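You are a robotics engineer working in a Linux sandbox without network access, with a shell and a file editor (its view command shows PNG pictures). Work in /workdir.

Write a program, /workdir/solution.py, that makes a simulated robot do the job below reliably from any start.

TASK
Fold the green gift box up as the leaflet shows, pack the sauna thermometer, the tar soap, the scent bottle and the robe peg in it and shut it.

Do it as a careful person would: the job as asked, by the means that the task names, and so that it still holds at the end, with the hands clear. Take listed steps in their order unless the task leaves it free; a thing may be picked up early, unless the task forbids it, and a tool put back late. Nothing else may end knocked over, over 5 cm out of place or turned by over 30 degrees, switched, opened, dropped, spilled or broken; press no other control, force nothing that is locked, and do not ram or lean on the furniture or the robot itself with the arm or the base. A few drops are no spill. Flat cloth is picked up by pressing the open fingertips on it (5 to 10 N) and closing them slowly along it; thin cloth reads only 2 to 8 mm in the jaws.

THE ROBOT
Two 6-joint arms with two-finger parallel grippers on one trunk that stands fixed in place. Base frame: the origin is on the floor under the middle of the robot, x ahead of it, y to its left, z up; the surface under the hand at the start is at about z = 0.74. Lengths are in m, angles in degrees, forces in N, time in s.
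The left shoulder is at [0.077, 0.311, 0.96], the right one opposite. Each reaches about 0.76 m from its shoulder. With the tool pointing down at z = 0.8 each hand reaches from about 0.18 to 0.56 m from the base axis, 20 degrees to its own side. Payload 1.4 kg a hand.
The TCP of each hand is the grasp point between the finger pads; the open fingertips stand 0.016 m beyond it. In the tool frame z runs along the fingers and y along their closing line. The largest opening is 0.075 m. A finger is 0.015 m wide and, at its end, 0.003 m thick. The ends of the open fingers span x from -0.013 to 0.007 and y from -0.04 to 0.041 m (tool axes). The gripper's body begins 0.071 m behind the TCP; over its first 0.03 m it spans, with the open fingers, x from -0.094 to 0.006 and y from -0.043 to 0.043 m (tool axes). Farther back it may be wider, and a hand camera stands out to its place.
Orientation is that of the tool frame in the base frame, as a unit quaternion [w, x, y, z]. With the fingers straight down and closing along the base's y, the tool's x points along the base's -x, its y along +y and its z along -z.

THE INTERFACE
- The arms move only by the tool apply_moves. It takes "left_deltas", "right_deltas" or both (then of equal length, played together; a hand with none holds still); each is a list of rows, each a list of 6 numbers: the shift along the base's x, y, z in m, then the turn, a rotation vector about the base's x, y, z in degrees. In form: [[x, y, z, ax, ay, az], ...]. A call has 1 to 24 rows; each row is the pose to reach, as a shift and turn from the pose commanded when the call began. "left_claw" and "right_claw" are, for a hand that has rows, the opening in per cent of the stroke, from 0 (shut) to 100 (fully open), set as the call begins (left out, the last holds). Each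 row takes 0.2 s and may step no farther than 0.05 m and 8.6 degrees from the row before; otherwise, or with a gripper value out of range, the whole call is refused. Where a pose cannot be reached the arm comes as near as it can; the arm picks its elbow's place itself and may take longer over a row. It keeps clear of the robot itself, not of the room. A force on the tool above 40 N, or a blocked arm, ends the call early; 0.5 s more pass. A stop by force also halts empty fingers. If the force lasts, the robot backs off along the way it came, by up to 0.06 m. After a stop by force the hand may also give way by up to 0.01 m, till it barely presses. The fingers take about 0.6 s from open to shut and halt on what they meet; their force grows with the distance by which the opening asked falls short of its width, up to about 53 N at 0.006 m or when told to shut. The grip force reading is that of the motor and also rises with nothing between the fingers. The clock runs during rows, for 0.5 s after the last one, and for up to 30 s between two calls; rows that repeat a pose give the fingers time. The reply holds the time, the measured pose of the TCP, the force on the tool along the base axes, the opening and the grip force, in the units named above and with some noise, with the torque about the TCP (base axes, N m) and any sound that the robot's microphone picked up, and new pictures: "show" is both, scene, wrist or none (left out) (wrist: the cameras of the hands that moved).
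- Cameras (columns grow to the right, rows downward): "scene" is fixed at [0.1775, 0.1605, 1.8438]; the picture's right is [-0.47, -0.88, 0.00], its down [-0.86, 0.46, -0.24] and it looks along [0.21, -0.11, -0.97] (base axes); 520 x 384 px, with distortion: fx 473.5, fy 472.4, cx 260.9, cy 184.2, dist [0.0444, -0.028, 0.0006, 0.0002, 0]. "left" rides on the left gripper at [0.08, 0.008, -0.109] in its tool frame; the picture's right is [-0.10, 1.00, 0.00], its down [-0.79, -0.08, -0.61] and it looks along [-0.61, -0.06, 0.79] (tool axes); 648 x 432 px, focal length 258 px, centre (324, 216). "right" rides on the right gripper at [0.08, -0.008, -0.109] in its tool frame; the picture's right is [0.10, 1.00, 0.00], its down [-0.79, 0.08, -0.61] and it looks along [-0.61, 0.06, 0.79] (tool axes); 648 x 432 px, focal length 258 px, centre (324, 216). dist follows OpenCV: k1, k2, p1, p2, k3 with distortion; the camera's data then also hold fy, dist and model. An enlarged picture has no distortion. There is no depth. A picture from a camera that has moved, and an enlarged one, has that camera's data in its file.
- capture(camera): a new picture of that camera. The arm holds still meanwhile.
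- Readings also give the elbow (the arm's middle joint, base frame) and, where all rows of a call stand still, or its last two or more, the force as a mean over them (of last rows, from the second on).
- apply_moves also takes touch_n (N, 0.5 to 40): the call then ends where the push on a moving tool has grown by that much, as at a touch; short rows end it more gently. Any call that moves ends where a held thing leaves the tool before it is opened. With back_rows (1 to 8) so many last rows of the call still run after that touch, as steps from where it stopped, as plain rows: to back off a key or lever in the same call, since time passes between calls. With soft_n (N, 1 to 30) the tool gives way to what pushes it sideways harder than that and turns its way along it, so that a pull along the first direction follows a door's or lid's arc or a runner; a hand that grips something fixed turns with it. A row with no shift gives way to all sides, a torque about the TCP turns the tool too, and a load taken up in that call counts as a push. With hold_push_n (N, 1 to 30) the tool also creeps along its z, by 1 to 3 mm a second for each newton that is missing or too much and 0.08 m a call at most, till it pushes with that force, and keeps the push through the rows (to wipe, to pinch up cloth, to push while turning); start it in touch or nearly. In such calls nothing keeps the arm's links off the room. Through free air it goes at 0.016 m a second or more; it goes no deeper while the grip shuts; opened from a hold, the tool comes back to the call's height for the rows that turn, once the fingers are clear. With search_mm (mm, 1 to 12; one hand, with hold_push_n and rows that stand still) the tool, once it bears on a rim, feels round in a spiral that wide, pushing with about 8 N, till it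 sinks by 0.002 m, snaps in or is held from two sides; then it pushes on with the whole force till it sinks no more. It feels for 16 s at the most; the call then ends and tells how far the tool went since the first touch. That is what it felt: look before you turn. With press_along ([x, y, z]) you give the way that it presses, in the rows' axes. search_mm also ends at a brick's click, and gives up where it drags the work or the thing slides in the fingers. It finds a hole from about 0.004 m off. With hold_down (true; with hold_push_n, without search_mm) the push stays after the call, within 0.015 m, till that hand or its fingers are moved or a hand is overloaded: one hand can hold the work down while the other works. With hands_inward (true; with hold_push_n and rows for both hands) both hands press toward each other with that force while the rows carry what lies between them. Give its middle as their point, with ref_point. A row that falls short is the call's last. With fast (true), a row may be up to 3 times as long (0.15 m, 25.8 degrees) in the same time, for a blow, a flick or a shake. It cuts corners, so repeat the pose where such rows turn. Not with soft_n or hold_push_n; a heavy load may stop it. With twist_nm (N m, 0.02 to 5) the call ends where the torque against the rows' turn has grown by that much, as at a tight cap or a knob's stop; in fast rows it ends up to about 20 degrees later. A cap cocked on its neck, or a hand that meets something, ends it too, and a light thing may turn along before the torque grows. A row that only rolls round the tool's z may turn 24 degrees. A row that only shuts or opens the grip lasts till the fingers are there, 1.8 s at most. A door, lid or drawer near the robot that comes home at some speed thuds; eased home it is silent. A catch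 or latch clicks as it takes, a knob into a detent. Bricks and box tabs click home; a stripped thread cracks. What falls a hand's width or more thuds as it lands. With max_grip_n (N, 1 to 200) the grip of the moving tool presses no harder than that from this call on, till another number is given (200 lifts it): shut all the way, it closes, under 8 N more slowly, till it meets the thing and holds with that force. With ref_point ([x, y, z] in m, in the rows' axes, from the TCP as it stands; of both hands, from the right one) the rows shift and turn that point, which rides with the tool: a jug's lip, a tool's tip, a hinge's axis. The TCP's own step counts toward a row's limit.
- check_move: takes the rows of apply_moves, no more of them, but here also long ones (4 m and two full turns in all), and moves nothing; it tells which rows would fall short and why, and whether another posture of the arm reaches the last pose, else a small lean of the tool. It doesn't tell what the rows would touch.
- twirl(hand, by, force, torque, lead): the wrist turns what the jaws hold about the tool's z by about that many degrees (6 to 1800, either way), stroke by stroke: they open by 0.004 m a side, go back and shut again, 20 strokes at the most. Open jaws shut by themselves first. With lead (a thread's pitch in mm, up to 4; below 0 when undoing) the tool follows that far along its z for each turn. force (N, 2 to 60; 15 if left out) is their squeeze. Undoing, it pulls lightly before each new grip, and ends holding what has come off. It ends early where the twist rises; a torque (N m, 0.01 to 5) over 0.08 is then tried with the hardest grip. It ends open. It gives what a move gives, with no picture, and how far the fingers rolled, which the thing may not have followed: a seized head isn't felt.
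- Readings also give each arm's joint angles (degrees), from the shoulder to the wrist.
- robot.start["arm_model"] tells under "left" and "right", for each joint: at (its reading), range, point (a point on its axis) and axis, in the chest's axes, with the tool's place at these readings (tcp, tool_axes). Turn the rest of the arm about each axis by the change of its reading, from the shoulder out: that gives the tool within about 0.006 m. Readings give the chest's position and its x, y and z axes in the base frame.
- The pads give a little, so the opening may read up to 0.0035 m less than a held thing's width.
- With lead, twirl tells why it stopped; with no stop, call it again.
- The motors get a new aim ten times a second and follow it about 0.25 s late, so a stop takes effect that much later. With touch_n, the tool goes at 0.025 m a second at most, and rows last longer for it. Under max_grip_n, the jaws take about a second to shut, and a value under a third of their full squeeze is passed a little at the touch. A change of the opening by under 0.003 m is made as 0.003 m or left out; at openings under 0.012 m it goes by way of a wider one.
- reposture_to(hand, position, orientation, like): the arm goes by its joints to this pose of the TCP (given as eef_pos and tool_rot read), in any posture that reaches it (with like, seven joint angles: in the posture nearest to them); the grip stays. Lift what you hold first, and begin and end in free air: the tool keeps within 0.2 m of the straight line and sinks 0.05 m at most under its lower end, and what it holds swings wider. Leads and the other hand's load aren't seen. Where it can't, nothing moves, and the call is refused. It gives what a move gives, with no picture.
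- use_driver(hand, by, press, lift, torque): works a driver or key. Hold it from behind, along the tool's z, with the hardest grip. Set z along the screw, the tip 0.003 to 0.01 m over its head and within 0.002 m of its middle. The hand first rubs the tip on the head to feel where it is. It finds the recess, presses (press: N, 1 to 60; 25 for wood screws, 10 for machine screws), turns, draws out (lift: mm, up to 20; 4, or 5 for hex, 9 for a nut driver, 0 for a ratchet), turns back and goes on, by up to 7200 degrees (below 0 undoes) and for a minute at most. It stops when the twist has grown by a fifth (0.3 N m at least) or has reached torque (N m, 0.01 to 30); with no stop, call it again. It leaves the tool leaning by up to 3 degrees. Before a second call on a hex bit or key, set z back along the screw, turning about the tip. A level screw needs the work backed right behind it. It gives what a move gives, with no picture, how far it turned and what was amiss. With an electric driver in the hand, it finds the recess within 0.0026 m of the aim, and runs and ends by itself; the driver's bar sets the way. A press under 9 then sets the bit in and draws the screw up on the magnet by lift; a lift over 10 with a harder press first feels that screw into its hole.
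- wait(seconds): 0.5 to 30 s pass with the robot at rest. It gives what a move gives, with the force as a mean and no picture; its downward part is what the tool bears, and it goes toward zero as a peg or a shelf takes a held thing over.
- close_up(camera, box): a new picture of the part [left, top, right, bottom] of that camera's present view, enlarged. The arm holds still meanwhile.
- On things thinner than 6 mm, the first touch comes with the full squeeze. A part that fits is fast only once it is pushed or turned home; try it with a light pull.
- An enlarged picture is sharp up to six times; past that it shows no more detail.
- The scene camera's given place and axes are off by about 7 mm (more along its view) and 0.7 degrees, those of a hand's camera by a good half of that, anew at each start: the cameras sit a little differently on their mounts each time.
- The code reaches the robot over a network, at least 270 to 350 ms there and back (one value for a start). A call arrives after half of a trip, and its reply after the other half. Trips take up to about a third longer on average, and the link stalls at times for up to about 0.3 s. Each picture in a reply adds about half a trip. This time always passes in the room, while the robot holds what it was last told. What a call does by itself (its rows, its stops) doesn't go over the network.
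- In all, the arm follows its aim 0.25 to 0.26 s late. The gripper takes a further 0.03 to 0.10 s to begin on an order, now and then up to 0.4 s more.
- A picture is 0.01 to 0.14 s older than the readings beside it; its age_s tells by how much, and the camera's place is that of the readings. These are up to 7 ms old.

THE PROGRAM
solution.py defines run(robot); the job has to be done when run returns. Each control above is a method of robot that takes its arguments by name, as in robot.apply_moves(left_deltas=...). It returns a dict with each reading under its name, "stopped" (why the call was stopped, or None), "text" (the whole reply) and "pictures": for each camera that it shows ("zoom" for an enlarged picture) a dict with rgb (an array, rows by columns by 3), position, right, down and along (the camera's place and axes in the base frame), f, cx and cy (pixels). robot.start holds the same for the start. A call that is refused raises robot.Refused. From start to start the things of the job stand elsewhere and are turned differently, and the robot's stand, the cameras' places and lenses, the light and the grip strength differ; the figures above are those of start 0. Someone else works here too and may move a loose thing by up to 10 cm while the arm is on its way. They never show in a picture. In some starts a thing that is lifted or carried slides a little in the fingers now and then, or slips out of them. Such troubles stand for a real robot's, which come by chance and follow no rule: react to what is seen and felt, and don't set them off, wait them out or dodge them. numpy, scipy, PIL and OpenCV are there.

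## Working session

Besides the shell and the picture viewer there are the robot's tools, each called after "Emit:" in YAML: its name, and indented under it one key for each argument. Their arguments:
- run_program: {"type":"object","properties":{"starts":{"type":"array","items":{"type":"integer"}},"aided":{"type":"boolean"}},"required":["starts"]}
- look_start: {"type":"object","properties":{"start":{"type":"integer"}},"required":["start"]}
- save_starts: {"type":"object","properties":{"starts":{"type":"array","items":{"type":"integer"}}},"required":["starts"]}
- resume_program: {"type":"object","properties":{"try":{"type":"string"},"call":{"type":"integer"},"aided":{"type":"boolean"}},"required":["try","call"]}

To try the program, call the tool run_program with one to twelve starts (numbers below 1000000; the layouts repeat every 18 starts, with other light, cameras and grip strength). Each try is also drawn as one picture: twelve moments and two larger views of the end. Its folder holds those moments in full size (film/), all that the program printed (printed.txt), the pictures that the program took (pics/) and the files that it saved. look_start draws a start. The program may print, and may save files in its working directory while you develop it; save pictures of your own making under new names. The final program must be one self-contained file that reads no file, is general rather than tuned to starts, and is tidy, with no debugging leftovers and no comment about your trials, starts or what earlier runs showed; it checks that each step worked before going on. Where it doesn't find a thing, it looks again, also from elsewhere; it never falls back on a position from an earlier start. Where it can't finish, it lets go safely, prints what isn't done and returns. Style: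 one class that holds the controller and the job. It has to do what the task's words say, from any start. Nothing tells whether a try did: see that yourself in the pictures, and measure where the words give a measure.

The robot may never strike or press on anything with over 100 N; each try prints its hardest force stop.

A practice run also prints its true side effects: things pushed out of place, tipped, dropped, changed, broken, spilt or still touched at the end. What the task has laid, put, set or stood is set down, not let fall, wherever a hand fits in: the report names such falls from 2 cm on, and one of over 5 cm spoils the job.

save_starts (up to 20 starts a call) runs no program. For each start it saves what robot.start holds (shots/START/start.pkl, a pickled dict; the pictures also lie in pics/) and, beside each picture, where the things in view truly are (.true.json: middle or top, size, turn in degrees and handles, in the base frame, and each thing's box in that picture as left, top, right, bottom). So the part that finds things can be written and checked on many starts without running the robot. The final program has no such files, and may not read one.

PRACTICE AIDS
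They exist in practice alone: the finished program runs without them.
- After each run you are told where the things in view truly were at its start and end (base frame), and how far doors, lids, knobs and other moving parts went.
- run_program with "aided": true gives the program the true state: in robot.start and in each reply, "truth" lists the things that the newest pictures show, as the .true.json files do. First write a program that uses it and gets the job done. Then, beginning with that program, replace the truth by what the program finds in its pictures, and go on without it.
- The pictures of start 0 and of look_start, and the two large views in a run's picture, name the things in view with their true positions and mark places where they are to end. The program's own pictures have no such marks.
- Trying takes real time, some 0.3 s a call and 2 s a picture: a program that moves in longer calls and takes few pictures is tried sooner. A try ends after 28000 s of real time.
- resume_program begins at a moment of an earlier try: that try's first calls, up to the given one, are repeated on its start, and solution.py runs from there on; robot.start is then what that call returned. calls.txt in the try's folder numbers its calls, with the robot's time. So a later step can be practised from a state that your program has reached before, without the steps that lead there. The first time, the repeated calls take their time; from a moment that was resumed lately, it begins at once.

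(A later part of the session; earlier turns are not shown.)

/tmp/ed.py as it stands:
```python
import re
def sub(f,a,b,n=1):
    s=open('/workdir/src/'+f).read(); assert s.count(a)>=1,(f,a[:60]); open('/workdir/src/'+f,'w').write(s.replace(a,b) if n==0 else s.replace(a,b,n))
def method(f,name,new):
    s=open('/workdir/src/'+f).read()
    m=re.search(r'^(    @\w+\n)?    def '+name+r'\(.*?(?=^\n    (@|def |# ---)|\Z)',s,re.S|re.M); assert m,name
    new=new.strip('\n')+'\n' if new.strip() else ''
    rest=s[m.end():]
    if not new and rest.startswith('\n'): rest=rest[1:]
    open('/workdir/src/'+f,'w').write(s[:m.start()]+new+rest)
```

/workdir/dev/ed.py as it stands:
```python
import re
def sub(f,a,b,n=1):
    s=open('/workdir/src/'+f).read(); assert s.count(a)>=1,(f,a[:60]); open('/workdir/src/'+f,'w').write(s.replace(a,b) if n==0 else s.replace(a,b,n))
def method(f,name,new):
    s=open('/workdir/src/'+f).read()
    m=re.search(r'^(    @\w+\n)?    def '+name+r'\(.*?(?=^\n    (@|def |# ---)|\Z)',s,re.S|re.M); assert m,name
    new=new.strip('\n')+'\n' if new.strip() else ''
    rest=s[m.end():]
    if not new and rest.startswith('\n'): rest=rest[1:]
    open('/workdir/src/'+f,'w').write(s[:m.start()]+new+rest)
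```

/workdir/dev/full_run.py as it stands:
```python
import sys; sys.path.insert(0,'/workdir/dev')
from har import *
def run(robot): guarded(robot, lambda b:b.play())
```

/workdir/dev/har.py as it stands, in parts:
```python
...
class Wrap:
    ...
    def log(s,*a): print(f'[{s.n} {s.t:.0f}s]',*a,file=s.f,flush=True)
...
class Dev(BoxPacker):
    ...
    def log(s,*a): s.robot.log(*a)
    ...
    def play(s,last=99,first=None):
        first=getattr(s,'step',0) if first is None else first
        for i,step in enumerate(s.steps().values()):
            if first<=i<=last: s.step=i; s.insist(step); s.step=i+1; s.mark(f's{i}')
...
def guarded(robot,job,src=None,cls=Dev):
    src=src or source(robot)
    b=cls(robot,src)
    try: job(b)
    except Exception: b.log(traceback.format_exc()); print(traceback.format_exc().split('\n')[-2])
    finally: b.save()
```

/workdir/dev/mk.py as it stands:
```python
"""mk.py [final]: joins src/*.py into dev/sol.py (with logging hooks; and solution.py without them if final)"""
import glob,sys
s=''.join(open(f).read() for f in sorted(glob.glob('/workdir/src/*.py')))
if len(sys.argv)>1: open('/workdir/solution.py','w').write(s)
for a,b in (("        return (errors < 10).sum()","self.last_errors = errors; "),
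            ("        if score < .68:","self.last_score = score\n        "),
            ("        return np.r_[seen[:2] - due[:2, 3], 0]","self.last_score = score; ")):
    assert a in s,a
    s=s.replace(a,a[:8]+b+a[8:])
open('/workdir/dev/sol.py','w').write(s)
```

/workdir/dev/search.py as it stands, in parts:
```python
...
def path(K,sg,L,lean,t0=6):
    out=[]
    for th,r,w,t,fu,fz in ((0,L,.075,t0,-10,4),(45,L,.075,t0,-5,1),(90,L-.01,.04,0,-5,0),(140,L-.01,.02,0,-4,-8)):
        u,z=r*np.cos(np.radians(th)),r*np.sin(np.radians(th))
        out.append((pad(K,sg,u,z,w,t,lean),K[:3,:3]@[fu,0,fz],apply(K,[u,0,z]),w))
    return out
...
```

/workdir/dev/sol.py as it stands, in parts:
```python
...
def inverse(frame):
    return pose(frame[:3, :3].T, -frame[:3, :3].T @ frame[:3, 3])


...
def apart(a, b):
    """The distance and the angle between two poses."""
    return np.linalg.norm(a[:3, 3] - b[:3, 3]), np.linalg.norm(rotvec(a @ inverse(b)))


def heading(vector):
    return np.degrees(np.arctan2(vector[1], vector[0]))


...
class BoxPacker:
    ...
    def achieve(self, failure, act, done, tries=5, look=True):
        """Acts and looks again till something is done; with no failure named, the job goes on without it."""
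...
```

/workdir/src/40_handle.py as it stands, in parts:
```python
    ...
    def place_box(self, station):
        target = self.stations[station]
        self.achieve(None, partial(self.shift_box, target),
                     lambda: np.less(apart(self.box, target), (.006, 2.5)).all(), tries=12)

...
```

```bash
cd /workdir && cat > solution.py <<'E'
import sys; sys.path.insert(0,'/workdir/dev')
from har import *
class D(Dev):
    def shift_box(s,target):
        s.log('SHIFT to',f'{target[0,3]:.3f},{target[1,3]:.3f},{heading(target[:,0])%360:.1f}','from',f'{s.box[0,3]:.3f},{s.box[1,3]:.3f},{heading(s.box[:,0])%360:.1f}')
        super().shift_box(target)
def run(robot): guarded(robot,lambda b:b.play(5),cls=D)
E
```

```text
(no output)
```

Emit:
run_program:
  starts: [403,415]
  aided: true

```text
start 403: the program ran to its end; ended at 827 s after 354 calls; force stops 0; side effects: none; picture: runs/147_start403/film.png
truly, at the start (base frame, m): green gift box middle [0.347, 0.041, 0.741], turned -173.0 degrees; sauna thermometer middle [0.426, 0.404, 0.752], turned -173.0 degrees; green gift box inside top [0.347, 0.04, 0.743], turned -173.0 degrees; tar soap middle [0.325, 0.31, 0.752], turned -125.0 degrees; scent bottle middle [0.332, -0.353, 0.752], turned 179.0 degrees; robe peg middle [0.576, -0.272, 0.755], turned 136.0 degrees; green gift box back wall middle [0.359, -0.064, 0.741], turned to -0.0 degrees (shut 90.0, open 0.0); green gift box lid middle [0.37, -0.164, 0.741], turned to 0.0 degrees (shut 90.0, open 0.0); green gift box right back ear middle [0.234, -0.078, 0.741], turned to 0.0 degrees (shut 90.0, open 0.0); green gift box right lid wing middle [0.256, -0.18, 0.741], turned to 0.0 degrees (shut 90.0, open 0.0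); green gift box lid flap middle [0.381, -0.259, 0.741], turned to 0.0 degrees (shut 90.0, open 0.0); green gift box right side middle [0.222, 0.027, 0.741], turned to 0.0 degrees (shut 90.0, open 0.0); green gift box left lid wing middle [0.485, -0.153, 0.741], turned to 0.0 degrees (shut 90.0, open 0.0); green gift box left back ear middle [0.483, -0.049, 0.741], turned to 0.0 degrees (shut 90.0, open 0.0); green gift box front wall middle [0.334, 0.146, 0.741], turned to -0.0 degrees (shut 90.0, open 0.0); green gift box wall top middle [0.331, 0.174, 0.741], turned to -0.0 degrees (shut 90.0, open 0.0)
truly, at the end (base frame, m): green gift box middle [0.363, -0.062, 0.742], turned 176.0 degrees; robe peg middle [0.441, -0.472, 0.755], turned 106.0 degrees; green gift box left front ear middle [0.441, 0.011, 0.765], turned to 88.5 degrees (shut 90.0, open 0.0); green gift box wall top middle [0.373, 0.071, 0.742], turned to -0.2 degrees (shut 90.0, open 0.0); green gift box front wall middle [0.371, 0.044, 0.742], turned to -0.0 degrees (shut 90.0, open 0.0); green gift box inner wall middle [0.375, 0.098, 0.742], turned to 0.3 degrees (shut 90.0, open 0.0); green gift box lid middle [0.348, -0.268, 0.741], turned to 0.0 degrees (shut 90.0, open 0.0); green gift box right front ear middle [0.251, 0.047, 0.766], turned to -41.0 degrees (shut 90.0, open 0.0); green gift box lid flap middle [0.34, -0.363, 0.742], turned to 0.1 degrees (shut 90.0, open 0.0); green gift box back wall middle [0.355, -0.167, 0.742], turned to -0.0 degrees (shut 90.0, open 0.0); green gift box left lid wing middle [0.463, -0.279, 0.742], turned to 0.1 degrees (shut 90.0, open 0.0); green gift box right lid wing middle [0.232, -0.262, 0.742], turned to 0.2 degrees (shut 90.0, open 0.0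); green gift box right side middle [0.262, -0.054, 0.766], turned to 90.7 degrees (shut 90.0, open 0.0); green gift box left side middle [0.464, -0.07, 0.766], turned to 90.9 degrees (shut 90.0, open 0.0); green gift box left back ear middle [0.431, -0.146, 0.765], turned to 89.7 degrees (shut 90.0, open 0.0); green gift box right back ear middle [0.237, -0.151, 0.766], turned to -41.5 degrees (shut 90.0, open 0.0)
truly, parts that move: green gift box back wall turns from 90 (shut) to 0 (open) degrees: -0 at the start, -0.5 to 0.1 on the way, -0 at the end; green gift box lid turns from 90 (shut) to 0 (open) degrees: 0 at the start, -0.1 to 0.2 on the way, 0 at the end; green gift box right back ear turns from 90 (shut) to 0 (open) degrees: 0 at the start, -77.1 to 0.4 on the way, -41.5 at the end; green gift box right lid wing turns from 90 (shut) to 0 (open) degrees: 0 at the start, 0 to 0.2 on the way, 0.2 at the end; green gift box lid flap turns from 90 (shut) to 0 (open) degrees: 0 at the start, 0 to 0.1 on the way, 0.1 at the end; green gift box right side turns from 90 (shut) to 0 (open) degrees: 0 at the start, 0 to 160.5 on the way, 90.7 at the end; green gift box left lid wing turns from 90 (shut) to 0 (open) degrees: 0 at the start, 0 to 0.1 on the way, 0.1 at the end; green gift box left back ear turns from 90 (shut) to 0 (open) degrees: 0 at the start, -74.2 to 158.2 on the way, 89.7 at the end

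start 415: the program ran to its end; ended at 576 s after 246 calls; force stops 0; side effects: none; picture: runs/147_start415/film.png
truly, at the start (base frame, m): green gift box middle [0.334, -0.017, 0.741], turned -4.0 degrees; sauna thermometer middle [0.341, 0.368, 0.752], turned 136.0 degrees; green gift box inside top [0.334, -0.016, 0.743], turned -4.0 degrees; tar soap middle [0.502, 0.288, 0.752], turned 4.0 degrees; scent bottle middle [0.358, -0.509, 0.752], turned -128.0 degrees; robe peg middle [0.424, -0.341, 0.755], turned -98.0 degrees; green gift box back wall middle [0.34, 0.088, 0.741], turned to -0.0 degrees (shut 90.0, open 0.0); green gift box lid middle [0.346, 0.189, 0.741], turned to 0.0 degrees (shut 90.0, open 0.0); green gift box left back ear middle [0.215, 0.095, 0.741], turned to 0.0 degrees (shut 90.0, open 0.0); green gift box left lid wing middle [0.231, 0.199, 0.741], turned to 0.0 degrees (shut 90.0, open 0.0); green gift box right back ear middle [0.465, 0.08, 0.741], turned to 0.0 degrees (shut 90.0, open 0.0); green gift box right lid wing middle [0.462, 0.185, 0.741], turned to 0.0 degrees (shut 90.0, open 0.0); green gift box lid flap middle [0.352, 0.285, 0.741], turned to 0.0 degrees (shut 90.0, open 0.0); green gift box left side middle [0.208, -0.01, 0.741], turned to 0.0 degrees (shut 90.0, open 0.0); green gift box inner wall middle [0.324, -0.177, 0.741], turned to 0.0 degrees (shut 90.0, open 0.0); green gift box wall top middle [0.325, -0.15, 0.741], turned to -0.0 degrees (shut 90.0, open 0.0)
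truly, at the end (base frame, m): green gift box middle [0.36, 0.012, 0.742], turned -4.0 degrees; sauna thermometer middle [0.258, 0.522, 0.752], turned -129.0 degrees; green gift box inside top [0.36, 0.014, 0.743], turned -4.0 degrees; tar soap middle [0.416, 0.499, 0.752], turned 30.0 degrees; scent bottle middle [0.358, -0.509, 0.752], turned -128.0 degrees; green gift box right front ear middle [0.426, -0.07, 0.765], turned to 90.8 degrees (shut 90.0, open 0.0); green gift box front wall middle [0.352, -0.093, 0.742], turned to -0.0 degrees (shut 90.0, open 0.0); green gift box wall top middle [0.35, -0.12, 0.742], turned to -0.3 degrees (shut 90.0, open 0.0); green gift box lid middle [0.375, 0.218, 0.741], turned to 0.1 degrees (shut 90.0, open 0.0); green gift box inner wall middle [0.348, -0.147, 0.742], turned to 0.3 degrees (shut 90.0, open 0.0); green gift box left front ear middle [0.232, -0.079, 0.765], turned to -40.7 degrees (shut 90.0, open 0.0); green gift box lid flap middle [0.382, 0.314, 0.742], turned to 0.1 degrees (shut 90.0, open 0.0); green gift box back wall middle [0.368, 0.118, 0.742], turned to -0.1 degrees (shut 90.0, open 0.0); green gift box left lid wing middle [0.26, 0.23, 0.742], turned to 0.1 degrees (shut 90.0, open 0.0); green gift box right lid wing middle [0.49, 0.213, 0.742], turned to 0.1 degrees (shut 90.0, open 0.0); green gift box right side middle [0.461, 0.005, 0.766], turned to 91.3 degrees (shut 90.0, open 0.0)
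truly, parts that move: green gift box back wall turns from 90 (shut) to 0 (open) degrees: -0 at the start, -0.7 to 0.1 on the way, -0.1 at the end; green gift box lid turns from 90 (shut) to 0 (open) degrees: 0 at the start, -0.1 to 0.2 on the way, 0.1 at the end; green gift box left back ear turns from 90 (shut) to 0 (open) degrees: 0 at the start, -76.6 to 0.3 on the way, -40.7 at the end; green gift box left lid wing turns from 90 (shut) to 0 (open) degrees: 0 at the start, 0 to 0.1 on the way, 0.1 at the end; green gift box right back ear turns from 90 (shut) to 0 (open) degrees: 0 at the start, -75.7 to 156.9 on the way, 88.9 at the end; green gift box right lid wing turns from 90 (shut) to 0 (open) degrees: 0 at the start, 0 to 0.1 on the way, 0.1 at the end; green gift box lid flap turns from 90 (shut) to 0 (open) degrees: 0 at the start, 0 to 0.1 on the way, 0.1 at the end; green gift box left side turns from 90 (shut) to 0 (open) degrees: 0 at the start, 0 to 160.3 on the way, 89.5 at the end
```

```bash
cd /workdir && cp bak/solution_run146.py solution.py; for s in 403 415; do grep "cal \|align\|SHIFT\|MARK" runs/147_start$s/log.txt | cut -c1-100 | head -32; done
```

```text
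[65 147s] cal 20 20 [2.3 4.1 4.4]
[65 147s] align [-13.4278  -2.3298] 0.35
[65 147s] cal 20 20 [2.2 4.1 4.3]
[65 147s] align [-13.6612  -2.4988] 0.36
[65 147s] cal 20 20 [2.3 4.1 4.3]
[65 147s] align [-13.6462  -2.509 ] 0.36
[65 147s] MARK s0
[112 276s] MARK s1
[115 284s] MARK s2
[115 284s] SHIFT to 0.371,0.029,185.0 from 0.332,0.041,187.0
[123 300s] SHIFT to 0.371,0.029,185.0 from 0.377,0.027,183.8
[155 376s] MARK s3
[155 376s] SHIFT to 0.379,0.046,173.0 from 0.371,0.029,185.0
[191 455s] MARK s4
[191 455s] SHIFT to 0.355,-0.055,180.0 from 0.375,0.051,170.6
[213 508s] SHIFT to 0.355,-0.055,180.0 from 0.359,-0.058,177.5
[223 530s] SHIFT to 0.355,-0.055,180.0 from 0.354,-0.060,176.9
[233 552s] SHIFT to 0.355,-0.055,180.0 from 0.355,-0.063,176.6
[243 574s] SHIFT to 0.355,-0.055,180.0 from 0.353,-0.061,177.0
[253 597s] SHIFT to 0.355,-0.055,180.0 from 0.356,-0.060,177.0
[263 619s] SHIFT to 0.355,-0.055,180.0 from 0.353,-0.061,176.6
[273 641s] SHIFT to 0.355,-0.055,180.0 from 0.355,-0.062,176.9
[283 663s] SHIFT to 0.355,-0.055,180.0 from 0.352,-0.062,176.1
[293 686s] SHIFT to 0.355,-0.055,180.0 from 0.356,-0.062,176.9
[303 708s] SHIFT to 0.355,-0.055,180.0 from 0.355,-0.063,176.6
[313 730s] SHIFT to 0.355,-0.055,180.0 from 0.353,-0.062,176.5
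[323 752s] SHIFT to 0.355,-0.055,180.0 from 0.355,-0.062,177.0
[354 826s] MARK s5
[354 826s] MARK end
[87 185s] cal 18 14 [  3.   88.6 124.1]
[87 185s] align [ 4.1297 -0.7196] -2.11
[87 185s] cal 20 20 [2.1 3.3 4. ]
[87 185s] align [ 3.3844 -0.312 ] -2.26
[87 185s] cal 20 20 [2.  3.3 4. ]
[87 185s] align [ 3.3407 -0.3224] -2.26
[87 185s] MARK s0
[132 307s] MARK s1
[136 316s] MARK s2
[136 316s] SHIFT to 0.371,0.029,185.0 from 0.338,0.004,181.3
[168 393s] MARK s3
[168 393s] SHIFT to 0.394,0.016,169.0 from 0.374,0.032,185.6
[203 470s] MARK s4
[203 470s] SHIFT to 0.360,-0.025,184.0 from 0.388,0.017,169.4
[246 575s] MARK s5
[246 575s] MARK end
```

```bash
cd /workdir && python3 - <<'E'
import sys; sys.path.insert(0,'dev')
from ed import *
method('40_handle.py','place_box','''    def place_box(self, station):
        """Shifts the box to a station; where it keeps landing a little off, every other shift aims that far beyond."""
        target, beyond = self.stations[station], cycle((False, True))

        def miss():
            return np.divide(apart(self.box, target), (.006, 2.5)).max()

        def act():
            self.shift_box(target @ inverse(self.box) @ target if miss() < 3 and next(beyond) else target)

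        self.achieve(None, act, lambda: miss() < 1, tries=12)
''')
E
python3 dev/mk.py && awk 'length>120' src/*.py | wc -l && cp dev/full_run.py solution.py
```

```text
0
```

Emit:
run_program:
  starts: [403,415,405,406,407,408,409,410,411,412]

```text
start 403: the program ran to its end; ended at 1295 s after 554 calls; force stops 0; side effects: none; picture: runs/148_start403/film.png
truly, at the start (base frame, m): green gift box middle [0.347, 0.041, 0.741], turned -173.0 degrees; sauna thermometer middle [0.426, 0.404, 0.752], turned -173.0 degrees; green gift box inside top [0.347, 0.04, 0.743], turned -173.0 degrees; tar soap middle [0.325, 0.31, 0.752], turned -125.0 degrees; scent bottle middle [0.332, -0.353, 0.752], turned 179.0 degrees; robe peg middle [0.576, -0.272, 0.755], turned 136.0 degrees; green gift box back wall middle [0.359, -0.064, 0.741], turned to -0.0 degrees (shut 90.0, open 0.0); green gift box lid middle [0.37, -0.164, 0.741], turned to 0.0 degrees (shut 90.0, open 0.0); green gift box right back ear middle [0.234, -0.078, 0.741], turned to 0.0 degrees (shut 90.0, open 0.0); green gift box right lid wing middle [0.256, -0.18, 0.741], turned to 0.0 degrees (shut 90.0, open 0.0); green gift box lid flap middle [0.381, -0.259, 0.741], turned to 0.0 degrees (shut 90.0, open 0.0); green gift box right side middle [0.222, 0.027, 0.741], turned to 0.0 degrees (shut 90.0, open 0.0); green gift box left lid wing middle [0.485, -0.153, 0.741], turned to 0.0 degrees (shut 90.0, open 0.0); green gift box left back ear middle [0.483, -0.049, 0.741], turned to 0.0 degrees (shut 90.0, open 0.0); green gift box front wall middle [0.334, 0.146, 0.741], turned to -0.0 degrees (shut 90.0, open 0.0); green gift box wall top middle [0.331, 0.174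, 0.741], turned to -0.0 degrees (shut 90.0, open 0.0)
truly, at the end (base frame, m): green gift box middle [0.362, 0.004, 0.741], turned 179.0 degrees; green gift box inside top [0.362, 0.002, 0.743], turned 179.0 degrees; green gift box wall top middle [0.363, 0.082, 0.79], turned to 88.9 degrees (shut 90.0, open 0.0); green gift box front wall middle [0.363, 0.086, 0.766], turned to 89.5 degrees (shut 90.0, open 0.0); green gift box back wall middle [0.361, -0.079, 0.766], turned to 87.5 degrees (shut 90.0, open 0.0); green gift box inner wall middle [0.363, 0.079, 0.766], turned to 91.6 degrees (shut 90.0, open 0.0); green gift box lid flap middle [0.363, 0.074, 0.764], turned to 83.6 degrees (shut 90.0, open 0.0); green gift box left back ear middle [0.435, -0.076, 0.765], turned to 89.5 degrees (shut 90.0, open 0.0); green gift box lid middle [0.362, -0.003, 0.787], turned to 94.5 degrees (shut 90.0, open 0.0)
truly, parts that move: green gift box back wall turns from 90 (shut) to 0 (open) degrees: -0 at the start, -1.5 to 90.6 on the way, 87.5 at the end; green gift box lid turns from 90 (shut) to 0 (open) degrees: 0 at the start, -0.4 to 94.9 on the way, 94.5 at the end; green gift box right back ear turns from 90 (shut) to 0 (open) degrees: 0 at the start, -75.9 to 162.7 on the way, 89.5 at the end; green gift box right lid wing turns from 90 (shut) to 0 (open) degrees: 0 at the start, 0 to 166.3 on the way, 94.9 at the end; green gift box lid flap turns from 90 (shut) to 0 (open) degrees: 0 at the start, 0 to 117.3 on the way, 83.6 at the end; green gift box right side turns from 90 (shut) to 0 (open) degrees: 0 at the start, 0 to 160.1 on the way, 90.8 at the end; green gift box left lid wing turns from 90 (shut) to 0 (open) degrees: 0 at the start, 0 to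 171.8 on the way, 98.9 at the end; green gift box left back ear turns from 90 (shut) to 0 (open) degrees: 0 at the start, -74.5 to 157.3 on the way, 89.5 at the end

start 415: the program ran to its end; ended at 1372 s after 587 calls; force stops 0; side effects: none; picture: runs/148_start415/film.png
truly, at the start (base frame, m): green gift box middle [0.334, -0.017, 0.741], turned -4.0 degrees; sauna thermometer middle [0.341, 0.368, 0.752], turned 136.0 degrees; green gift box inside top [0.334, -0.016, 0.743], turned -4.0 degrees; tar soap middle [0.502, 0.288, 0.752], turned 4.0 degrees; scent bottle middle [0.358, -0.509, 0.752], turned -128.0 degrees; robe peg middle [0.424, -0.341, 0.755], turned -98.0 degrees; green gift box back wall middle [0.34, 0.088, 0.741], turned to -0.0 degrees (shut 90.0, open 0.0); green gift box lid middle [0.346, 0.189, 0.741], turned to 0.0 degrees (shut 90.0, open 0.0); green gift box left back ear middle [0.215, 0.095, 0.741], turned to 0.0 degrees (shut 90.0, open 0.0); green gift box left lid wing middle [0.231, 0.199, 0.741], turned to 0.0 degrees (shut 90.0, open 0.0); green gift box right back ear middle [0.465, 0.08, 0.741], turned to 0.0 degrees (shut 90.0, open 0.0); green gift box right lid wing middle [0.462, 0.185, 0.741], turned to 0.0 degrees (shut 90.0, open 0.0); green gift box lid flap middle [0.352, 0.285, 0.741], turned to 0.0 degrees (shut 90.0, open 0.0); green gift box left side middle [0.208, -0.01, 0.741], turned to 0.0 degrees (shut 90.0, open 0.0); green gift box inner wall middle [0.324, -0.177, 0.741], turned to 0.0 degrees (shut 90.0, open 0.0); green gift box wall top middle [0.325, -0.15, 0.741], turned to -0.0 degrees (shut 90.0, open 0.0)
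truly, at the end (base frame, m): green gift box middle [0.346, -0.013, 0.741], turned 0.0 degrees; green gift box inside top [0.346, -0.011, 0.743], turned 0.0 degrees; green gift box wall top middle [0.346, -0.091, 0.79], turned to 89.1 degrees (shut 90.0, open 0.0); green gift box back wall middle [0.345, 0.07, 0.766], turned to 87.5 degrees (shut 90.0, open 0.0); green gift box front wall middle [0.346, -0.095, 0.766], turned to 89.5 degrees (shut 90.0, open 0.0); green gift box inner wall middle [0.346, -0.088, 0.766], turned to 91.4 degrees (shut 90.0, open 0.0); green gift box right back ear middle [0.42, 0.066, 0.765], turned to 89.4 degrees (shut 90.0, open 0.0); green gift box lid middle [0.346, -0.006, 0.786], turned to 94.8 degrees (shut 90.0, open 0.0)
truly, parts that move: green gift box back wall turns from 90 (shut) to 0 (open) degrees: -0 at the start, -1.5 to 90.5 on the way, 87.5 at the end; green gift box lid turns from 90 (shut) to 0 (open) degrees: 0 at the start, -0.4 to 94.9 on the way, 94.8 at the end; green gift box left back ear turns from 90 (shut) to 0 (open) degrees: 0 at the start, -75.8 to 161.4 on the way, 89.5 at the end; green gift box left lid wing turns from 90 (shut) to 0 (open) degrees: 0 at the start, 0 to 162.1 on the way, 92.9 at the end; green gift box right back ear turns from 90 (shut) to 0 (open) degrees: 0 at the start, -75.2 to 156.5 on the way, 89.4 at the end; green gift box right lid wing turns from 90 (shut) to 0 (open) degrees: 0 at the start, 0 to 161 on the way, 92.5 at the end; green gift box lid flap turns from 90 (shut) to 0 (open) degrees: 0 at the start, 0 to 117.2 on the way, 83.3 at the end; green gift box left side turns from 90 (shut) to 0 (open) degrees: 0 at the start, 0 to 160.1 on the way, 91.4 at the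 end

start 405: the program ran to its end; ended at 1420 s after 584 calls; force stops 1, the hardest at 40 N; side effects: none; picture: runs/148_start405/film.png
truly, at the start (base frame, m): green gift box middle [0.319, -0.081, 0.741], turned -179.0 degrees; sauna thermometer middle [0.419, 0.393, 0.752], turned -154.0 degrees; green gift box inside top [0.319, -0.083, 0.743], turned -179.0 degrees; tar soap middle [0.307, 0.306, 0.752], turned -5.0 degrees; scent bottle middle [0.532, -0.308, 0.752], turned -69.0 degrees; robe peg middle [0.352, -0.49, 0.755], turned -126.0 degrees; green gift box inner wall middle [0.315, 0.079, 0.741], turned to 0.0 degrees (shut 90.0, open 0.0); green gift box wall top middle [0.316, 0.052, 0.741], turned to -0.0 degrees (shut 90.0, open 0.0); green gift box front wall middle [0.317, 0.025, 0.741], turned to -0.0 degrees (shut 90.0, open 0.0); green gift box left front ear middle [0.442, 0.029, 0.741], turned to -0.0 degrees (shut 90.0, open 0.0); green gift box back wall middle [0.322, -0.187, 0.741], turned to -0.0 degrees (shut 90.0, open 0.0); green gift box lid middle [0.325, -0.287, 0.741], turned to 0.0 degrees (shut 90.0, open 0.0); green gift box left back ear middle [0.447, -0.183, 0.741], turned to 0.0 degrees (shut 90.0, open 0.0); green gift box right back ear middle [0.197, -0.19, 0.741], turned to 0.0 degrees (shut 90.0, open 0.0); green gift box left lid wing middle [0.44, -0.288, 0.741], turned to 0.0 degrees (shut 90.0, open 0.0); green gift box right lid wing middle [0.209, -0.293, 0.741], turned to 0.0 degrees (shut 90.0, open 0.0)
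truly, at the end (base frame, m): green gift box middle [0.338, 0.003, 0.741], turned -179.0 degrees; green gift box inside top [0.338, 0.001, 0.743], turned -179.0 degrees; green gift box wall top middle [0.336, 0.082, 0.789], turned to 91.6 degrees (shut 90.0, open 0.0); green gift box front wall middle [0.336, 0.085, 0.766], turned to 89.4 degrees (shut 90.0, open 0.0); green gift box back wall middle [0.34, -0.08, 0.766], turned to 87.6 degrees (shut 90.0, open 0.0); green gift box inner wall middle [0.336, 0.078, 0.766], turned to 87.5 degrees (shut 90.0, open 0.0); green gift box lid flap middle [0.336, 0.073, 0.764], turned to 85.0 degrees (shut 90.0, open 0.0); green gift box lid middle [0.338, -0.004, 0.787], turned to 94.6 degrees (shut 90.0, open 0.0)
truly, parts that move: green gift box inner wall turns from 90 (shut) to 0 (open) degrees: 0 at the start, -0.6 to 112.3 on the way, 87.5 at the end; green gift box wall top turns from 90 (shut) to 0 (open) degrees: -0 at the start, -0.3 to 98 on the way, 91.6 at the end; green gift box front wall turns from 90 (shut) to 0 (open) degrees: -0 at the start, -1.5 to 90.7 on the way, 89.4 at the end; green gift box left front ear turns from 90 (shut) to 0 (open) degrees: -0 at the start, -76.3 to 165.5 on the way, 89.6 at the end; green gift box back wall turns from 90 (shut) to 0 (open) degrees: -0 at the start, -1.5 to 90.6 on the way, 87.6 at the end; green gift box lid turns from 90 (shut) to 0 (open) degrees: 0 at the start, -0.5 to 94.9 on the way, 94.6 at the end; green gift box left back ear turns from 90 (shut) to 0 (open) degrees: 0 at the start, -76.2 to 161.5 on the way, 89.5 at the end; green gift box right back ear turns from 90 (shut) to 0 (open) degrees: 0 at the start, -77.9 to 164.4 on the way, 89.5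 at the end

start 406: the program ran to its end; ended at 1293 s after 546 calls; force stops 0; side effects: none; picture: runs/148_start406/film.png
truly, at the start (base frame, m): green gift box middle [0.371, -0.048, 0.741], turned -178.0 degrees; sauna thermometer middle [0.454, 0.31, 0.752], turned 174.0 degrees; green gift box inside top [0.371, -0.05, 0.743], turned -178.0 degrees; tar soap middle [0.556, 0.216, 0.752], turned -146.0 degrees; scent bottle middle [0.398, -0.431, 0.752], turned -150.0 degrees; robe peg middle [0.629, -0.374, 0.755], turned -124.0 degrees; green gift box inner wall middle [0.365, 0.112, 0.741], turned to -0.0 degrees (shut 90.0, open 0.0); green gift box wall top middle [0.366, 0.085, 0.741], turned to -0.0 degrees (shut 90.0, open 0.0); green gift box lid middle [0.378, -0.254, 0.741], turned to 0.0 degrees (shut 90.0, open 0.0); green gift box front wall middle [0.367, 0.058, 0.741], turned to -0.0 degrees (shut 90.0, open 0.0); green gift box right lid wing middle [0.263, -0.262, 0.741], turned to 0.0 degrees (shut 90.0, open 0.0); green gift box back wall middle [0.375, -0.154, 0.741], turned to -0.0 degrees (shut 90.0, open 0.0); green gift box right front ear middle [0.241, 0.055, 0.741], turned to -0.0 degrees (shut 90.0, open 0.0); green gift box right back ear middle [0.249, -0.158, 0.741], turned to 0.0 degrees (shut 90.0, open 0.0); green gift box lid flap middle [0.382, -0.35, 0.741], turned to 0.0 degrees (shut 90.0, open 0.0); green gift box left lid wing middle [0.494, -0.253, 0.741], turned to 0.0 degrees (shut 90.0, open 0.0)
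truly, at the end (base frame, m): green gift box middle [0.357, 0.006, 0.741], turned -180.0 degrees; green gift box wall top middle [0.356, 0.084, 0.789], turned to 94.6 degrees (shut 90.0, open 0.0); green gift box back wall middle [0.357, -0.077, 0.766], turned to 87.5 degrees (shut 90.0, open 0.0); green gift box front wall middle [0.356, 0.088, 0.766], turned to 89.4 degrees (shut 90.0, open 0.0); green gift box inner wall middle [0.356, 0.081, 0.765], turned to 84.5 degrees (shut 90.0, open 0.0); green gift box lid flap middle [0.356, 0.076, 0.764], turned to 85.0 degrees (shut 90.0, open 0.0); green gift box left back ear middle [0.431, -0.073, 0.765], turned to 89.5 degrees (shut 90.0, open 0.0); green gift box lid middle [0.357, -0.001, 0.786], turned to 94.7 degrees (shut 90.0, open 0.0)
truly, parts that move: green gift box inner wall turns from 90 (shut) to 0 (open) degrees: -0 at the start, -0 to 109 on the way, 84.5 at the end; green gift box wall top turns from 90 (shut) to 0 (open) degrees: -0 at the start, -0.3 to 97.3 on the way, 94.6 at the end; green gift box lid turns from 90 (shut) to 0 (open) degrees: 0 at the start, -0.3 to 94.9 on the way, 94.7 at the end; green gift box front wall turns from 90 (shut) to 0 (open) degrees: -0 at the start, -1.5 to 90.6 on the way, 89.4 at the end; green gift box right lid wing turns from 90 (shut) to 0 (open) degrees: 0 at the start, 0 to 168.1 on the way, 96.4 at the end; green gift box back wall turns from 90 (shut) to 0 (open) degrees: -0 at the start, -1.5 to 90.5 on the way, 87.5 at the end; green gift box right front ear turns from 90 (shut) to 0 (open) degrees: -0 at the start, -76.8 to 161.3 on the way, 89.6 at the end; green gift box right back ear turns from 90 (shut) to 0 (open) degrees: 0 at the start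, -76.7 to 162.3 on the way, 89.5 at the end

start 407: the program ran to its end; ended at 1315 s after 552 calls; force stops 0; side effects: none; picture: runs/148_start407/film.png
truly, at the start (base frame, m): green gift box middle [0.365, -0.073, 0.741], turned 163.0 degrees; sauna thermometer middle [0.505, 0.329, 0.752], turned 37.0 degrees; green gift box inside top [0.364, -0.075, 0.743], turned 163.0 degrees; tar soap middle [0.295, 0.256, 0.752], turned -58.0 degrees; scent bottle middle [0.448, -0.431, 0.752], turned -119.0 degrees; robe peg middle [0.493, -0.339, 0.755], turned 128.0 degrees; green gift box right front ear middle [0.275, 0.066, 0.741], turned to -0.0 degrees (shut 90.0, open 0.0); green gift box wall top middle [0.403, 0.055, 0.741], turned to -0.0 degrees (shut 90.0, open 0.0); green gift box inner wall middle [0.41, 0.081, 0.741], turned to -0.0 degrees (shut 90.0, open 0.0); green gift box front wall middle [0.395, 0.029, 0.741], turned to -0.0 degrees (shut 90.0, open 0.0); green gift box right side middle [0.244, -0.037, 0.741], turned to 0.0 degrees (shut 90.0, open 0.0); green gift box back wall middle [0.334, -0.174, 0.741], turned to -0.0 degrees (shut 90.0, open 0.0); green gift box right back ear middle [0.214, -0.138, 0.741], turned to 0.0 degrees (shut 90.0, open 0.0); green gift box lid middle [0.306, -0.271, 0.741], turned to 0.0 degrees (shut 90.0, open 0.0); green gift box right lid wing middle [0.194, -0.241, 0.741], turned to 0.0 degrees (shut 90.0, open 0.0); green gift box left front ear middle [0.516, -0.006, 0.741], turned to -0.0 degrees (shut 90.0, open 0.0)
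truly, at the end (base frame, m): green gift box middle [0.343, 0.006, 0.741], turned -179.0 degrees; green gift box inside top [0.343, 0.005, 0.743], turned -179.0 degrees; green gift box wall top middle [0.342, 0.085, 0.79], turned to 89.4 degrees (shut 90.0, open 0.0); green gift box back wall middle [0.345, -0.076, 0.766], turned to 87.5 degrees (shut 90.0, open 0.0); green gift box front wall middle [0.342, 0.088, 0.766], turned to 89.5 degrees (shut 90.0, open 0.0); green gift box inner wall middle [0.342, 0.081, 0.766], turned to 91.2 degrees (shut 90.0, open 0.0); green gift box lid flap middle [0.342, 0.077, 0.764], turned to 83.7 degrees (shut 90.0, open 0.0); green gift box lid middle [0.343, -0.001, 0.787], turned to 94.5 degrees (shut 90.0, open 0.0)
truly, parts that move: green gift box right front ear turns from 90 (shut) to 0 (open) degrees: -0 at the start, -77.7 to 159.3 on the way, 89.6 at the end; green gift box wall top turns from 90 (shut) to 0 (open) degrees: -0 at the start, -0.3 to 97.4 on the way, 89.4 at the end; green gift box inner wall turns from 90 (shut) to 0 (open) degrees: -0 at the start, -0 to 109.9 on the way, 91.2 at the end; green gift box front wall turns from 90 (shut) to 0 (open) degrees: -0 at the start, -1.1 to 90.6 on the way, 89.5 at the end; green gift box right side turns from 90 (shut) to 0 (open) degrees: 0 at the start, 0 to 160.6 on the way, 91.4 at the end; green gift box back wall turns from 90 (shut) to 0 (open) degrees: -0 at the start, -1.3 to 90.5 on the way, 87.5 at the end; green gift box right back ear turns from 90 (shut) to 0 (open) degrees: 0 at the start, -77.7 to 161.9 on the way, 89.5 at the end; green gift box lid turns from 90 (shut) to 0 (open) degrees: 0 at the start, -0.4 to 94.9 on the way, 94.5 at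 the end

start 408: the program ran to its end; ended at 1272 s after 535 calls; force stops 0; side effects: none; picture: runs/148_start408/film.png
truly, at the start (base frame, m): green gift box middle [0.404, 0.191, 0.741], turned -172.0 degrees; sauna thermometer middle [0.599, 0.398, 0.752], turned 109.0 degrees; green gift box inside top [0.404, 0.189, 0.743], turned -172.0 degrees; tar soap middle [0.409, 0.433, 0.752], turned -102.0 degrees; scent bottle middle [0.44, -0.223, 0.752], turned 104.0 degrees; robe peg middle [0.558, -0.327, 0.755], turned 171.0 degrees; green gift box right front ear middle [0.265, 0.28, 0.741], turned to -0.0 degrees (shut 90.0, open 0.0); green gift box right side middle [0.28, 0.174, 0.741], turned to 0.0 degrees (shut 90.0, open 0.0); green gift box front wall middle [0.39, 0.295, 0.741], turned to -0.0 degrees (shut 90.0, open 0.0); green gift box wall top middle [0.386, 0.323, 0.741], turned to -0.0 degrees (shut 90.0, open 0.0); green gift box inner wall middle [0.383, 0.349, 0.741], turned to -0.0 degrees (shut 90.0, open 0.0); green gift box right lid wing middle [0.318, -0.033, 0.741], turned to 0.0 degrees (shut 90.0, open 0.0); green gift box right back ear middle [0.294, 0.069, 0.741], turned to 0.0 degrees (shut 90.0, open 0.0); green gift box back wall middle [0.419, 0.086, 0.741], turned to -0.0 degrees (shut 90.0, open 0.0); green gift box lid middle [0.432, -0.014, 0.741], turned to 0.0 degrees (shut 90.0, open 0.0); green gift box left front ear middle [0.514, 0.314, 0.741], turned to -0.0 degrees (shut 90.0, open 0.0)
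truly, at the end (base frame, m): green gift box wall top middle [0.368, 0.081, 0.79], turned to 89.1 degrees (shut 90.0, open 0.0); green gift box front wall middle [0.368, 0.085, 0.766], turned to 89.5 degrees (shut 90.0, open 0.0); green gift box inner wall middle [0.368, 0.078, 0.766], turned to 91.4 degrees (shut 90.0, open 0.0); green gift box back wall middle [0.368, -0.08, 0.766], turned to 87.5 degrees (shut 90.0, open 0.0); green gift box lid flap middle [0.368, 0.074, 0.765], turned to 83.8 degrees (shut 90.0, open 0.0)
truly, parts that move: green gift box right front ear turns from 90 (shut) to 0 (open) degrees: -0 at the start, -73 to 165.1 on the way, 89.6 at the end; green gift box right side turns from 90 (shut) to 0 (open) degrees: 0 at the start, 0 to 159.2 on the way, 91.2 at the end; green gift box front wall turns from 90 (shut) to 0 (open) degrees: -0 at the start, -0.1 to 90.6 on the way, 89.5 at the end; green gift box wall top turns from 90 (shut) to 0 (open) degrees: -0 at the start, -0.3 to 95.8 on the way, 89.1 at the end; green gift box inner wall turns from 90 (shut) to 0 (open) degrees: -0 at the start, -0 to 110.1 on the way, 91.4 at the end; green gift box right lid wing turns from 90 (shut) to 0 (open) degrees: 0 at the start, 0 to 161.7 on the way, 92.5 at the end; green gift box right back ear turns from 90 (shut) to 0 (open) degrees: 0 at the start, -73 to 159.7 on the way, 89.5 at the end; green gift box back wall turns from 90 (shut) to 0 (open) degrees: -0 at the start, -0.5 to 90.5 on the way, 87.5 at the end

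start 409: the program ran to its end; ended at 1345 s after 573 calls; force stops 0; side effects: none; picture: runs/148_start409/film.png
truly, at the start (base frame, m): green gift box middle [0.316, -0.011, 0.741], turned 172.0 degrees; sauna thermometer middle [0.388, 0.331, 0.752], turned 103.0 degrees; green gift box inside top [0.316, -0.013, 0.743], turned 172.0 degrees; tar soap middle [0.252, 0.268, 0.752], turned -169.0 degrees; scent bottle middle [0.36, -0.403, 0.752], turned -164.0 degrees; robe peg middle [0.615, -0.389, 0.755], turned 8.0 degrees; green gift box lid middle [0.287, -0.216, 0.741], turned to 0.0 degrees (shut 90.0, open 0.0); green gift box left lid wing middle [0.401, -0.235, 0.741], turned to 0.0 degrees (shut 90.0, open 0.0); green gift box right front ear middle [0.208, 0.113, 0.741], turned to -0.0 degrees (shut 90.0, open 0.0); green gift box front wall middle [0.332, 0.093, 0.741], turned to -0.0 degrees (shut 90.0, open 0.0); green gift box wall top middle [0.335, 0.12, 0.741], turned to -0.0 degrees (shut 90.0, open 0.0); green gift box back wall middle [0.301, -0.116, 0.741], turned to -0.0 degrees (shut 90.0, open 0.0); green gift box lid flap middle [0.273, -0.311, 0.741], turned to 0.0 degrees (shut 90.0, open 0.0); green gift box right side middle [0.192, 0.006, 0.741], turned to 0.0 degrees (shut 90.0, open 0.0); green gift box inner wall middle [0.339, 0.147, 0.741], turned to -0.0 degrees (shut 90.0, open 0.0); green gift box left back ear middle [0.426, -0.134, 0.741], turned to 0.0 degrees (shut 90.0, open 0.0)
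truly, at the end (base frame, m): green gift box middle [0.35, -0.003, 0.741], turned -180.0 degrees; green gift box inside top [0.35, -0.004, 0.743], turned -180.0 degrees; green gift box wall top middle [0.349, 0.076, 0.789], turned to 90.9 degrees (shut 90.0, open 0.0); green gift box back wall middle [0.35, -0.085, 0.766], turned to 87.5 degrees (shut 90.0, open 0.0); green gift box front wall middle [0.349, 0.079, 0.766], turned to 89.4 degrees (shut 90.0, open 0.0); green gift box inner wall middle [0.349, 0.072, 0.766], turned to 88.2 degrees (shut 90.0, open 0.0); green gift box lid flap middle [0.349, 0.067, 0.764], turned to 85.1 degrees (shut 90.0, open 0.0); green gift box lid middle [0.35, -0.01, 0.787], turned to 94.6 degrees (shut 90.0, open 0.0)
truly, parts that move: green gift box lid turns from 90 (shut) to 0 (open) degrees: 0 at the start, -0.5 to 94.8 on the way, 94.6 at the end; green gift box left lid wing turns from 90 (shut) to 0 (open) degrees: 0 at the start, 0 to 167.4 on the way, 96.1 at the end; green gift box right front ear turns from 90 (shut) to 0 (open) degrees: -0 at the start, -77.8 to 160.9 on the way, 89.6 at the end; green gift box front wall turns from 90 (shut) to 0 (open) degrees: -0 at the start, -1 to 90.6 on the way, 89.4 at the end; green gift box wall top turns from 90 (shut) to 0 (open) degrees: -0 at the start, -0.3 to 97.6 on the way, 90.9 at the end; green gift box back wall turns from 90 (shut) to 0 (open) degrees: -0 at the start, -1.5 to 90.5 on the way, 87.5 at the end; green gift box lid flap turns from 90 (shut) to 0 (open) degrees: 0 at the start, 0 to 125.2 on the way, 85.1 at the end; green gift box right side turns from 90 (shut) to 0 (open) degrees: 0 at the start, 0 to 160.6 on the way, 91.3 at the end

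start 410: the program ran to its end; ended at 1313 s after 564 calls; force stops 0; side effects: none; picture: runs/148_start410/film.png
truly, at the start (base frame, m): green gift box middle [0.365, -0.029, 0.741], turned -174.0 degrees; sauna thermometer middle [0.694, 0.162, 0.752], turned 120.0 degrees; green gift box inside top [0.365, -0.031, 0.743], turned -174.0 degrees; tar soap middle [0.257, 0.306, 0.752], turned -16.0 degrees; scent bottle middle [0.486, -0.429, 0.752], turned 154.0 degrees; robe peg middle [0.285, -0.439, 0.755], turned 101.0 degrees; green gift box right lid wing middle [0.272, -0.25, 0.741], turned to 0.0 degrees (shut 90.0, open 0.0); green gift box lid middle [0.386, -0.234, 0.742], turned to -0.0 degrees (shut 90.0, open 0.0); green gift box right back ear middle [0.251, -0.147, 0.741], turned to 0.0 degrees (shut 90.0, open 0.0); green gift box right front ear middle [0.229, 0.064, 0.742], turned to 0.0 degrees (shut 90.0, open 0.0); green gift box back wall middle [0.376, -0.134, 0.741], turned to 0.0 degrees (shut 90.0, open 0.0); green gift box lid flap middle [0.396, -0.33, 0.742], turned to 0.0 degrees (shut 90.0, open 0.0); green gift box front wall middle [0.354, 0.076, 0.742], turned to 0.0 degrees (shut 90.0, open 0.0); green gift box wall top middle [0.351, 0.103, 0.742], turned to 0.0 degrees (shut 90.0, open 0.0); green gift box inner wall middle [0.348, 0.13, 0.742], turned to 0.0 degrees (shut 90.0, open 0.0); green gift box right side middle [0.24, -0.042, 0.741], turned to 0.0 degrees (shut 90.0, open 0.0)
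truly, at the end (base frame, m): green gift box middle [0.349, -0.002, 0.741], turned 180.0 degrees; green gift box inside top [0.349, -0.004, 0.743], turned 180.0 degrees; green gift box wall top middle [0.349, 0.077, 0.79], turned to 88.7 degrees (shut 90.0, open 0.0); green gift box front wall middle [0.349, 0.08, 0.766], turned to 89.5 degrees (shut 90.0, open 0.0); green gift box back wall middle [0.349, -0.085, 0.766], turned to 87.5 degrees (shut 90.0, open 0.0); green gift box inner wall middle [0.349, 0.073, 0.766], turned to 91.9 degrees (shut 90.0, open 0.0); green gift box lid flap middle [0.349, 0.069, 0.765], turned to 83.8 degrees (shut 90.0, open 0.0); green gift box lid middle [0.349, -0.009, 0.787], turned to 94.4 degrees (shut 90.0, open 0.0)
truly, parts that move: green gift box right lid wing turns from 90 (shut) to 0 (open) degrees: 0 at the start, 0 to 166.4 on the way, 95.3 at the end; green gift box lid turns from 90 (shut) to 0 (open) degrees: -0 at the start, -0.4 to 94.9 on the way, 94.4 at the end; green gift box right back ear turns from 90 (shut) to 0 (open) degrees: 0 at the start, -77.2 to 163.2 on the way, 89.5 at the end; green gift box right front ear turns from 90 (shut) to 0 (open) degrees: 0 at the start, -77.2 to 161.2 on the way, 89.6 at the end; green gift box back wall turns from 90 (shut) to 0 (open) degrees: 0 at the start, -1.4 to 90.6 on the way, 87.5 at the end; green gift box lid flap turns from 90 (shut) to 0 (open) degrees: 0 at the start, 0 to 122 on the way, 83.8 at the end; green gift box front wall turns from 90 (shut) to 0 (open) degrees: 0 at the start, -1.2 to 90.6 on the way, 89.5 at the end; green gift box wall top turns from 90 (shut) to 0 (open) degrees: 0 at the start, -0.3 to 97.1 on the way, 88.7 at the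 end

start 411: the program ran to its end; ended at 1393 s after 589 calls; force stops 0; side effects: none; picture: runs/148_start411/film.png
truly, at the start (base frame, m): green gift box middle [0.414, 0.114, 0.741], turned 165.0 degrees; sauna thermometer middle [0.652, 0.414, 0.752], turned 158.0 degrees; green gift box inside top [0.413, 0.112, 0.743], turned 165.0 degrees; tar soap middle [0.616, 0.229, 0.752], turned 102.0 degrees; scent bottle middle [0.525, -0.254, 0.752], turned 172.0 degrees; robe peg middle [0.484, -0.328, 0.755], turned 115.0 degrees; green gift box right front ear middle [0.321, 0.25, 0.741], turned to -0.0 degrees (shut 90.0, open 0.0); green gift box right side middle [0.293, 0.146, 0.741], turned to 0.0 degrees (shut 90.0, open 0.0); green gift box front wall middle [0.441, 0.216, 0.741], turned to -0.0 degrees (shut 90.0, open 0.0); green gift box wall top middle [0.449, 0.242, 0.741], turned to -0.0 degrees (shut 90.0, open 0.0); green gift box inner wall middle [0.455, 0.268, 0.741], turned to -0.0 degrees (shut 90.0, open 0.0); green gift box right back ear middle [0.265, 0.045, 0.741], turned to 0.0 degrees (shut 90.0, open 0.0); green gift box back wall middle [0.386, 0.012, 0.741], turned to -0.0 degrees (shut 90.0, open 0.0); green gift box left front ear middle [0.563, 0.185, 0.741], turned to -0.0 degrees (shut 90.0, open 0.0); green gift box left side middle [0.535, 0.081, 0.741], turned to 0.0 degrees (shut 90.0, open 0.0); green gift box lid flap middle [0.335, -0.178, 0.741], turned to 0.0 degrees (shut 90.0, open 0.0)
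truly, at the end (base frame, m): green gift box middle [0.357, 0.003, 0.741], turned -179.0 degrees; green gift box inside top [0.357, 0.001, 0.743], turned -179.0 degrees; green gift box wall top middle [0.356, 0.082, 0.79], turned to 90.4 degrees (shut 90.0, open 0.0); green gift box back wall middle [0.358, -0.08, 0.766], turned to 87.5 degrees (shut 90.0, open 0.0); green gift box front wall middle [0.356, 0.085, 0.766], turned to 89.5 degrees (shut 90.0, open 0.0); green gift box inner wall middle [0.356, 0.078, 0.766], turned to 90.1 degrees (shut 90.0, open 0.0); green gift box lid flap middle [0.356, 0.074, 0.765], turned to 83.7 degrees (shut 90.0, open 0.0); green gift box left back ear middle [0.432, -0.074, 0.765], turned to 89.5 degrees (shut 90.0, open 0.0); green gift box lid middle [0.357, -0.004, 0.787], turned to 94.4 degrees (shut 90.0, open 0.0)
truly, parts that move: green gift box right front ear turns from 90 (shut) to 0 (open) degrees: -0 at the start, -76.8 to 162.1 on the way, 89.6 at the end; green gift box right side turns from 90 (shut) to 0 (open) degrees: 0 at the start, 0 to 160.3 on the way, 91.2 at the end; green gift box front wall turns from 90 (shut) to 0 (open) degrees: -0 at the start, -0.8 to 90.6 on the way, 89.5 at the end; green gift box wall top turns from 90 (shut) to 0 (open) degrees: -0 at the start, -0.3 to 97.8 on the way, 90.4 at the end; green gift box inner wall turns from 90 (shut) to 0 (open) degrees: -0 at the start, -0.9 to 109.7 on the way, 90.1 at the end; green gift box right back ear turns from 90 (shut) to 0 (open) degrees: 0 at the start, -76.7 to 162 on the way, 89.5 at the end; green gift box back wall turns from 90 (shut) to 0 (open) degrees: -0 at the start, -1.3 to 90.5 on the way, 87.5 at the end; green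 gift box left front ear turns from 90 (shut) to 0 (open) degrees: -0 at the start, -75.4 to 162.5 on the way, 89.6 at the end

start 412: the program ran to its end; ended at 1335 s after 550 calls; force stops 0; side effects: none; picture: runs/148_start412/film.png
truly, at the start (base frame, m): green gift box middle [0.424, -0.039, 0.741], turned 161.0 degrees; sauna thermometer middle [0.564, 0.272, 0.752], turned 8.0 degrees; green gift box inside top [0.424, -0.041, 0.743], turned 161.0 degrees; tar soap middle [0.442, 0.314, 0.752], turned -45.0 degrees; scent bottle middle [0.527, -0.314, 0.752], turned -89.0 degrees; robe peg middle [0.3, -0.457, 0.755], turned -117.0 degrees; green gift box right front ear middle [0.339, 0.103, 0.741], turned to -0.0 degrees (shut 90.0, open 0.0); green gift box right side middle [0.305, 0.001, 0.741], turned to 0.0 degrees (shut 90.0, open 0.0); green gift box front wall middle [0.458, 0.061, 0.741], turned to -0.0 degrees (shut 90.0, open 0.0); green gift box wall top middle [0.466, 0.087, 0.741], turned to -0.0 degrees (shut 90.0, open 0.0); green gift box right lid wing middle [0.248, -0.201, 0.741], turned to 0.0 degrees (shut 90.0, open 0.0); green gift box inner wall middle [0.475, 0.113, 0.741], turned to -0.0 degrees (shut 90.0, open 0.0); green gift box right back ear middle [0.272, -0.099, 0.741], turned to 0.0 degrees (shut 90.0, open 0.0); green gift box lid middle [0.359, -0.234, 0.741], turned to 0.0 degrees (shut 90.0, open 0.0); green gift box back wall middle [0.39, -0.139, 0.741], turned to -0.0 degrees (shut 90.0, open 0.0); green gift box lid flap middle [0.328, -0.326, 0.741], turned to 0.0 degrees (shut 90.0, open 0.0)
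truly, at the end (base frame, m): green gift box middle [0.366, 0.009, 0.741], turned -179.0 degrees; green gift box wall top middle [0.364, 0.088, 0.79], turned to 88.2 degrees (shut 90.0, open 0.0); green gift box front wall middle [0.364, 0.091, 0.766], turned to 89.5 degrees (shut 90.0, open 0.0); green gift box inner wall middle [0.365, 0.084, 0.766], turned to 92.2 degrees (shut 90.0, open 0.0); green gift box lid flap middle [0.365, 0.08, 0.765], turned to 83.8 degrees (shut 90.0, open 0.0); green gift box back wall middle [0.367, -0.073, 0.766], turned to 87.5 degrees (shut 90.0, open 0.0); green gift box lid middle [0.366, 0.002, 0.787], turned to 94.4 degrees (shut 90.0, open 0.0)
truly, parts that move: green gift box right front ear turns from 90 (shut) to 0 (open) degrees: -0 at the start, -76.4 to 159.8 on the way, 89.6 at the end; green gift box right side turns from 90 (shut) to 0 (open) degrees: 0 at the start, 0 to 160.3 on the way, 90.4 at the end; green gift box front wall turns from 90 (shut) to 0 (open) degrees: -0 at the start, -1 to 90.6 on the way, 89.5 at the end; green gift box wall top turns from 90 (shut) to 0 (open) degrees: -0 at the start, -0.2 to 97.2 on the way, 88.2 at the end; green gift box right lid wing turns from 90 (shut) to 0 (open) degrees: 0 at the start, 0 to 167.4 on the way, 96.3 at the end; green gift box inner wall turns from 90 (shut) to 0 (open) degrees: -0 at the start, -0.3 to 107.7 on the way, 92.2 at the end; green gift box right back ear turns from 90 (shut) to 0 (open) degrees: 0 at the start, -76.4 to 162.6 on the way, 89.4 at the end; green gift box lid turns from 90 (shut) to 0 (open) degrees: 0 at the start, -0.3 to 94.9 on the way, 94.4 at the end
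```

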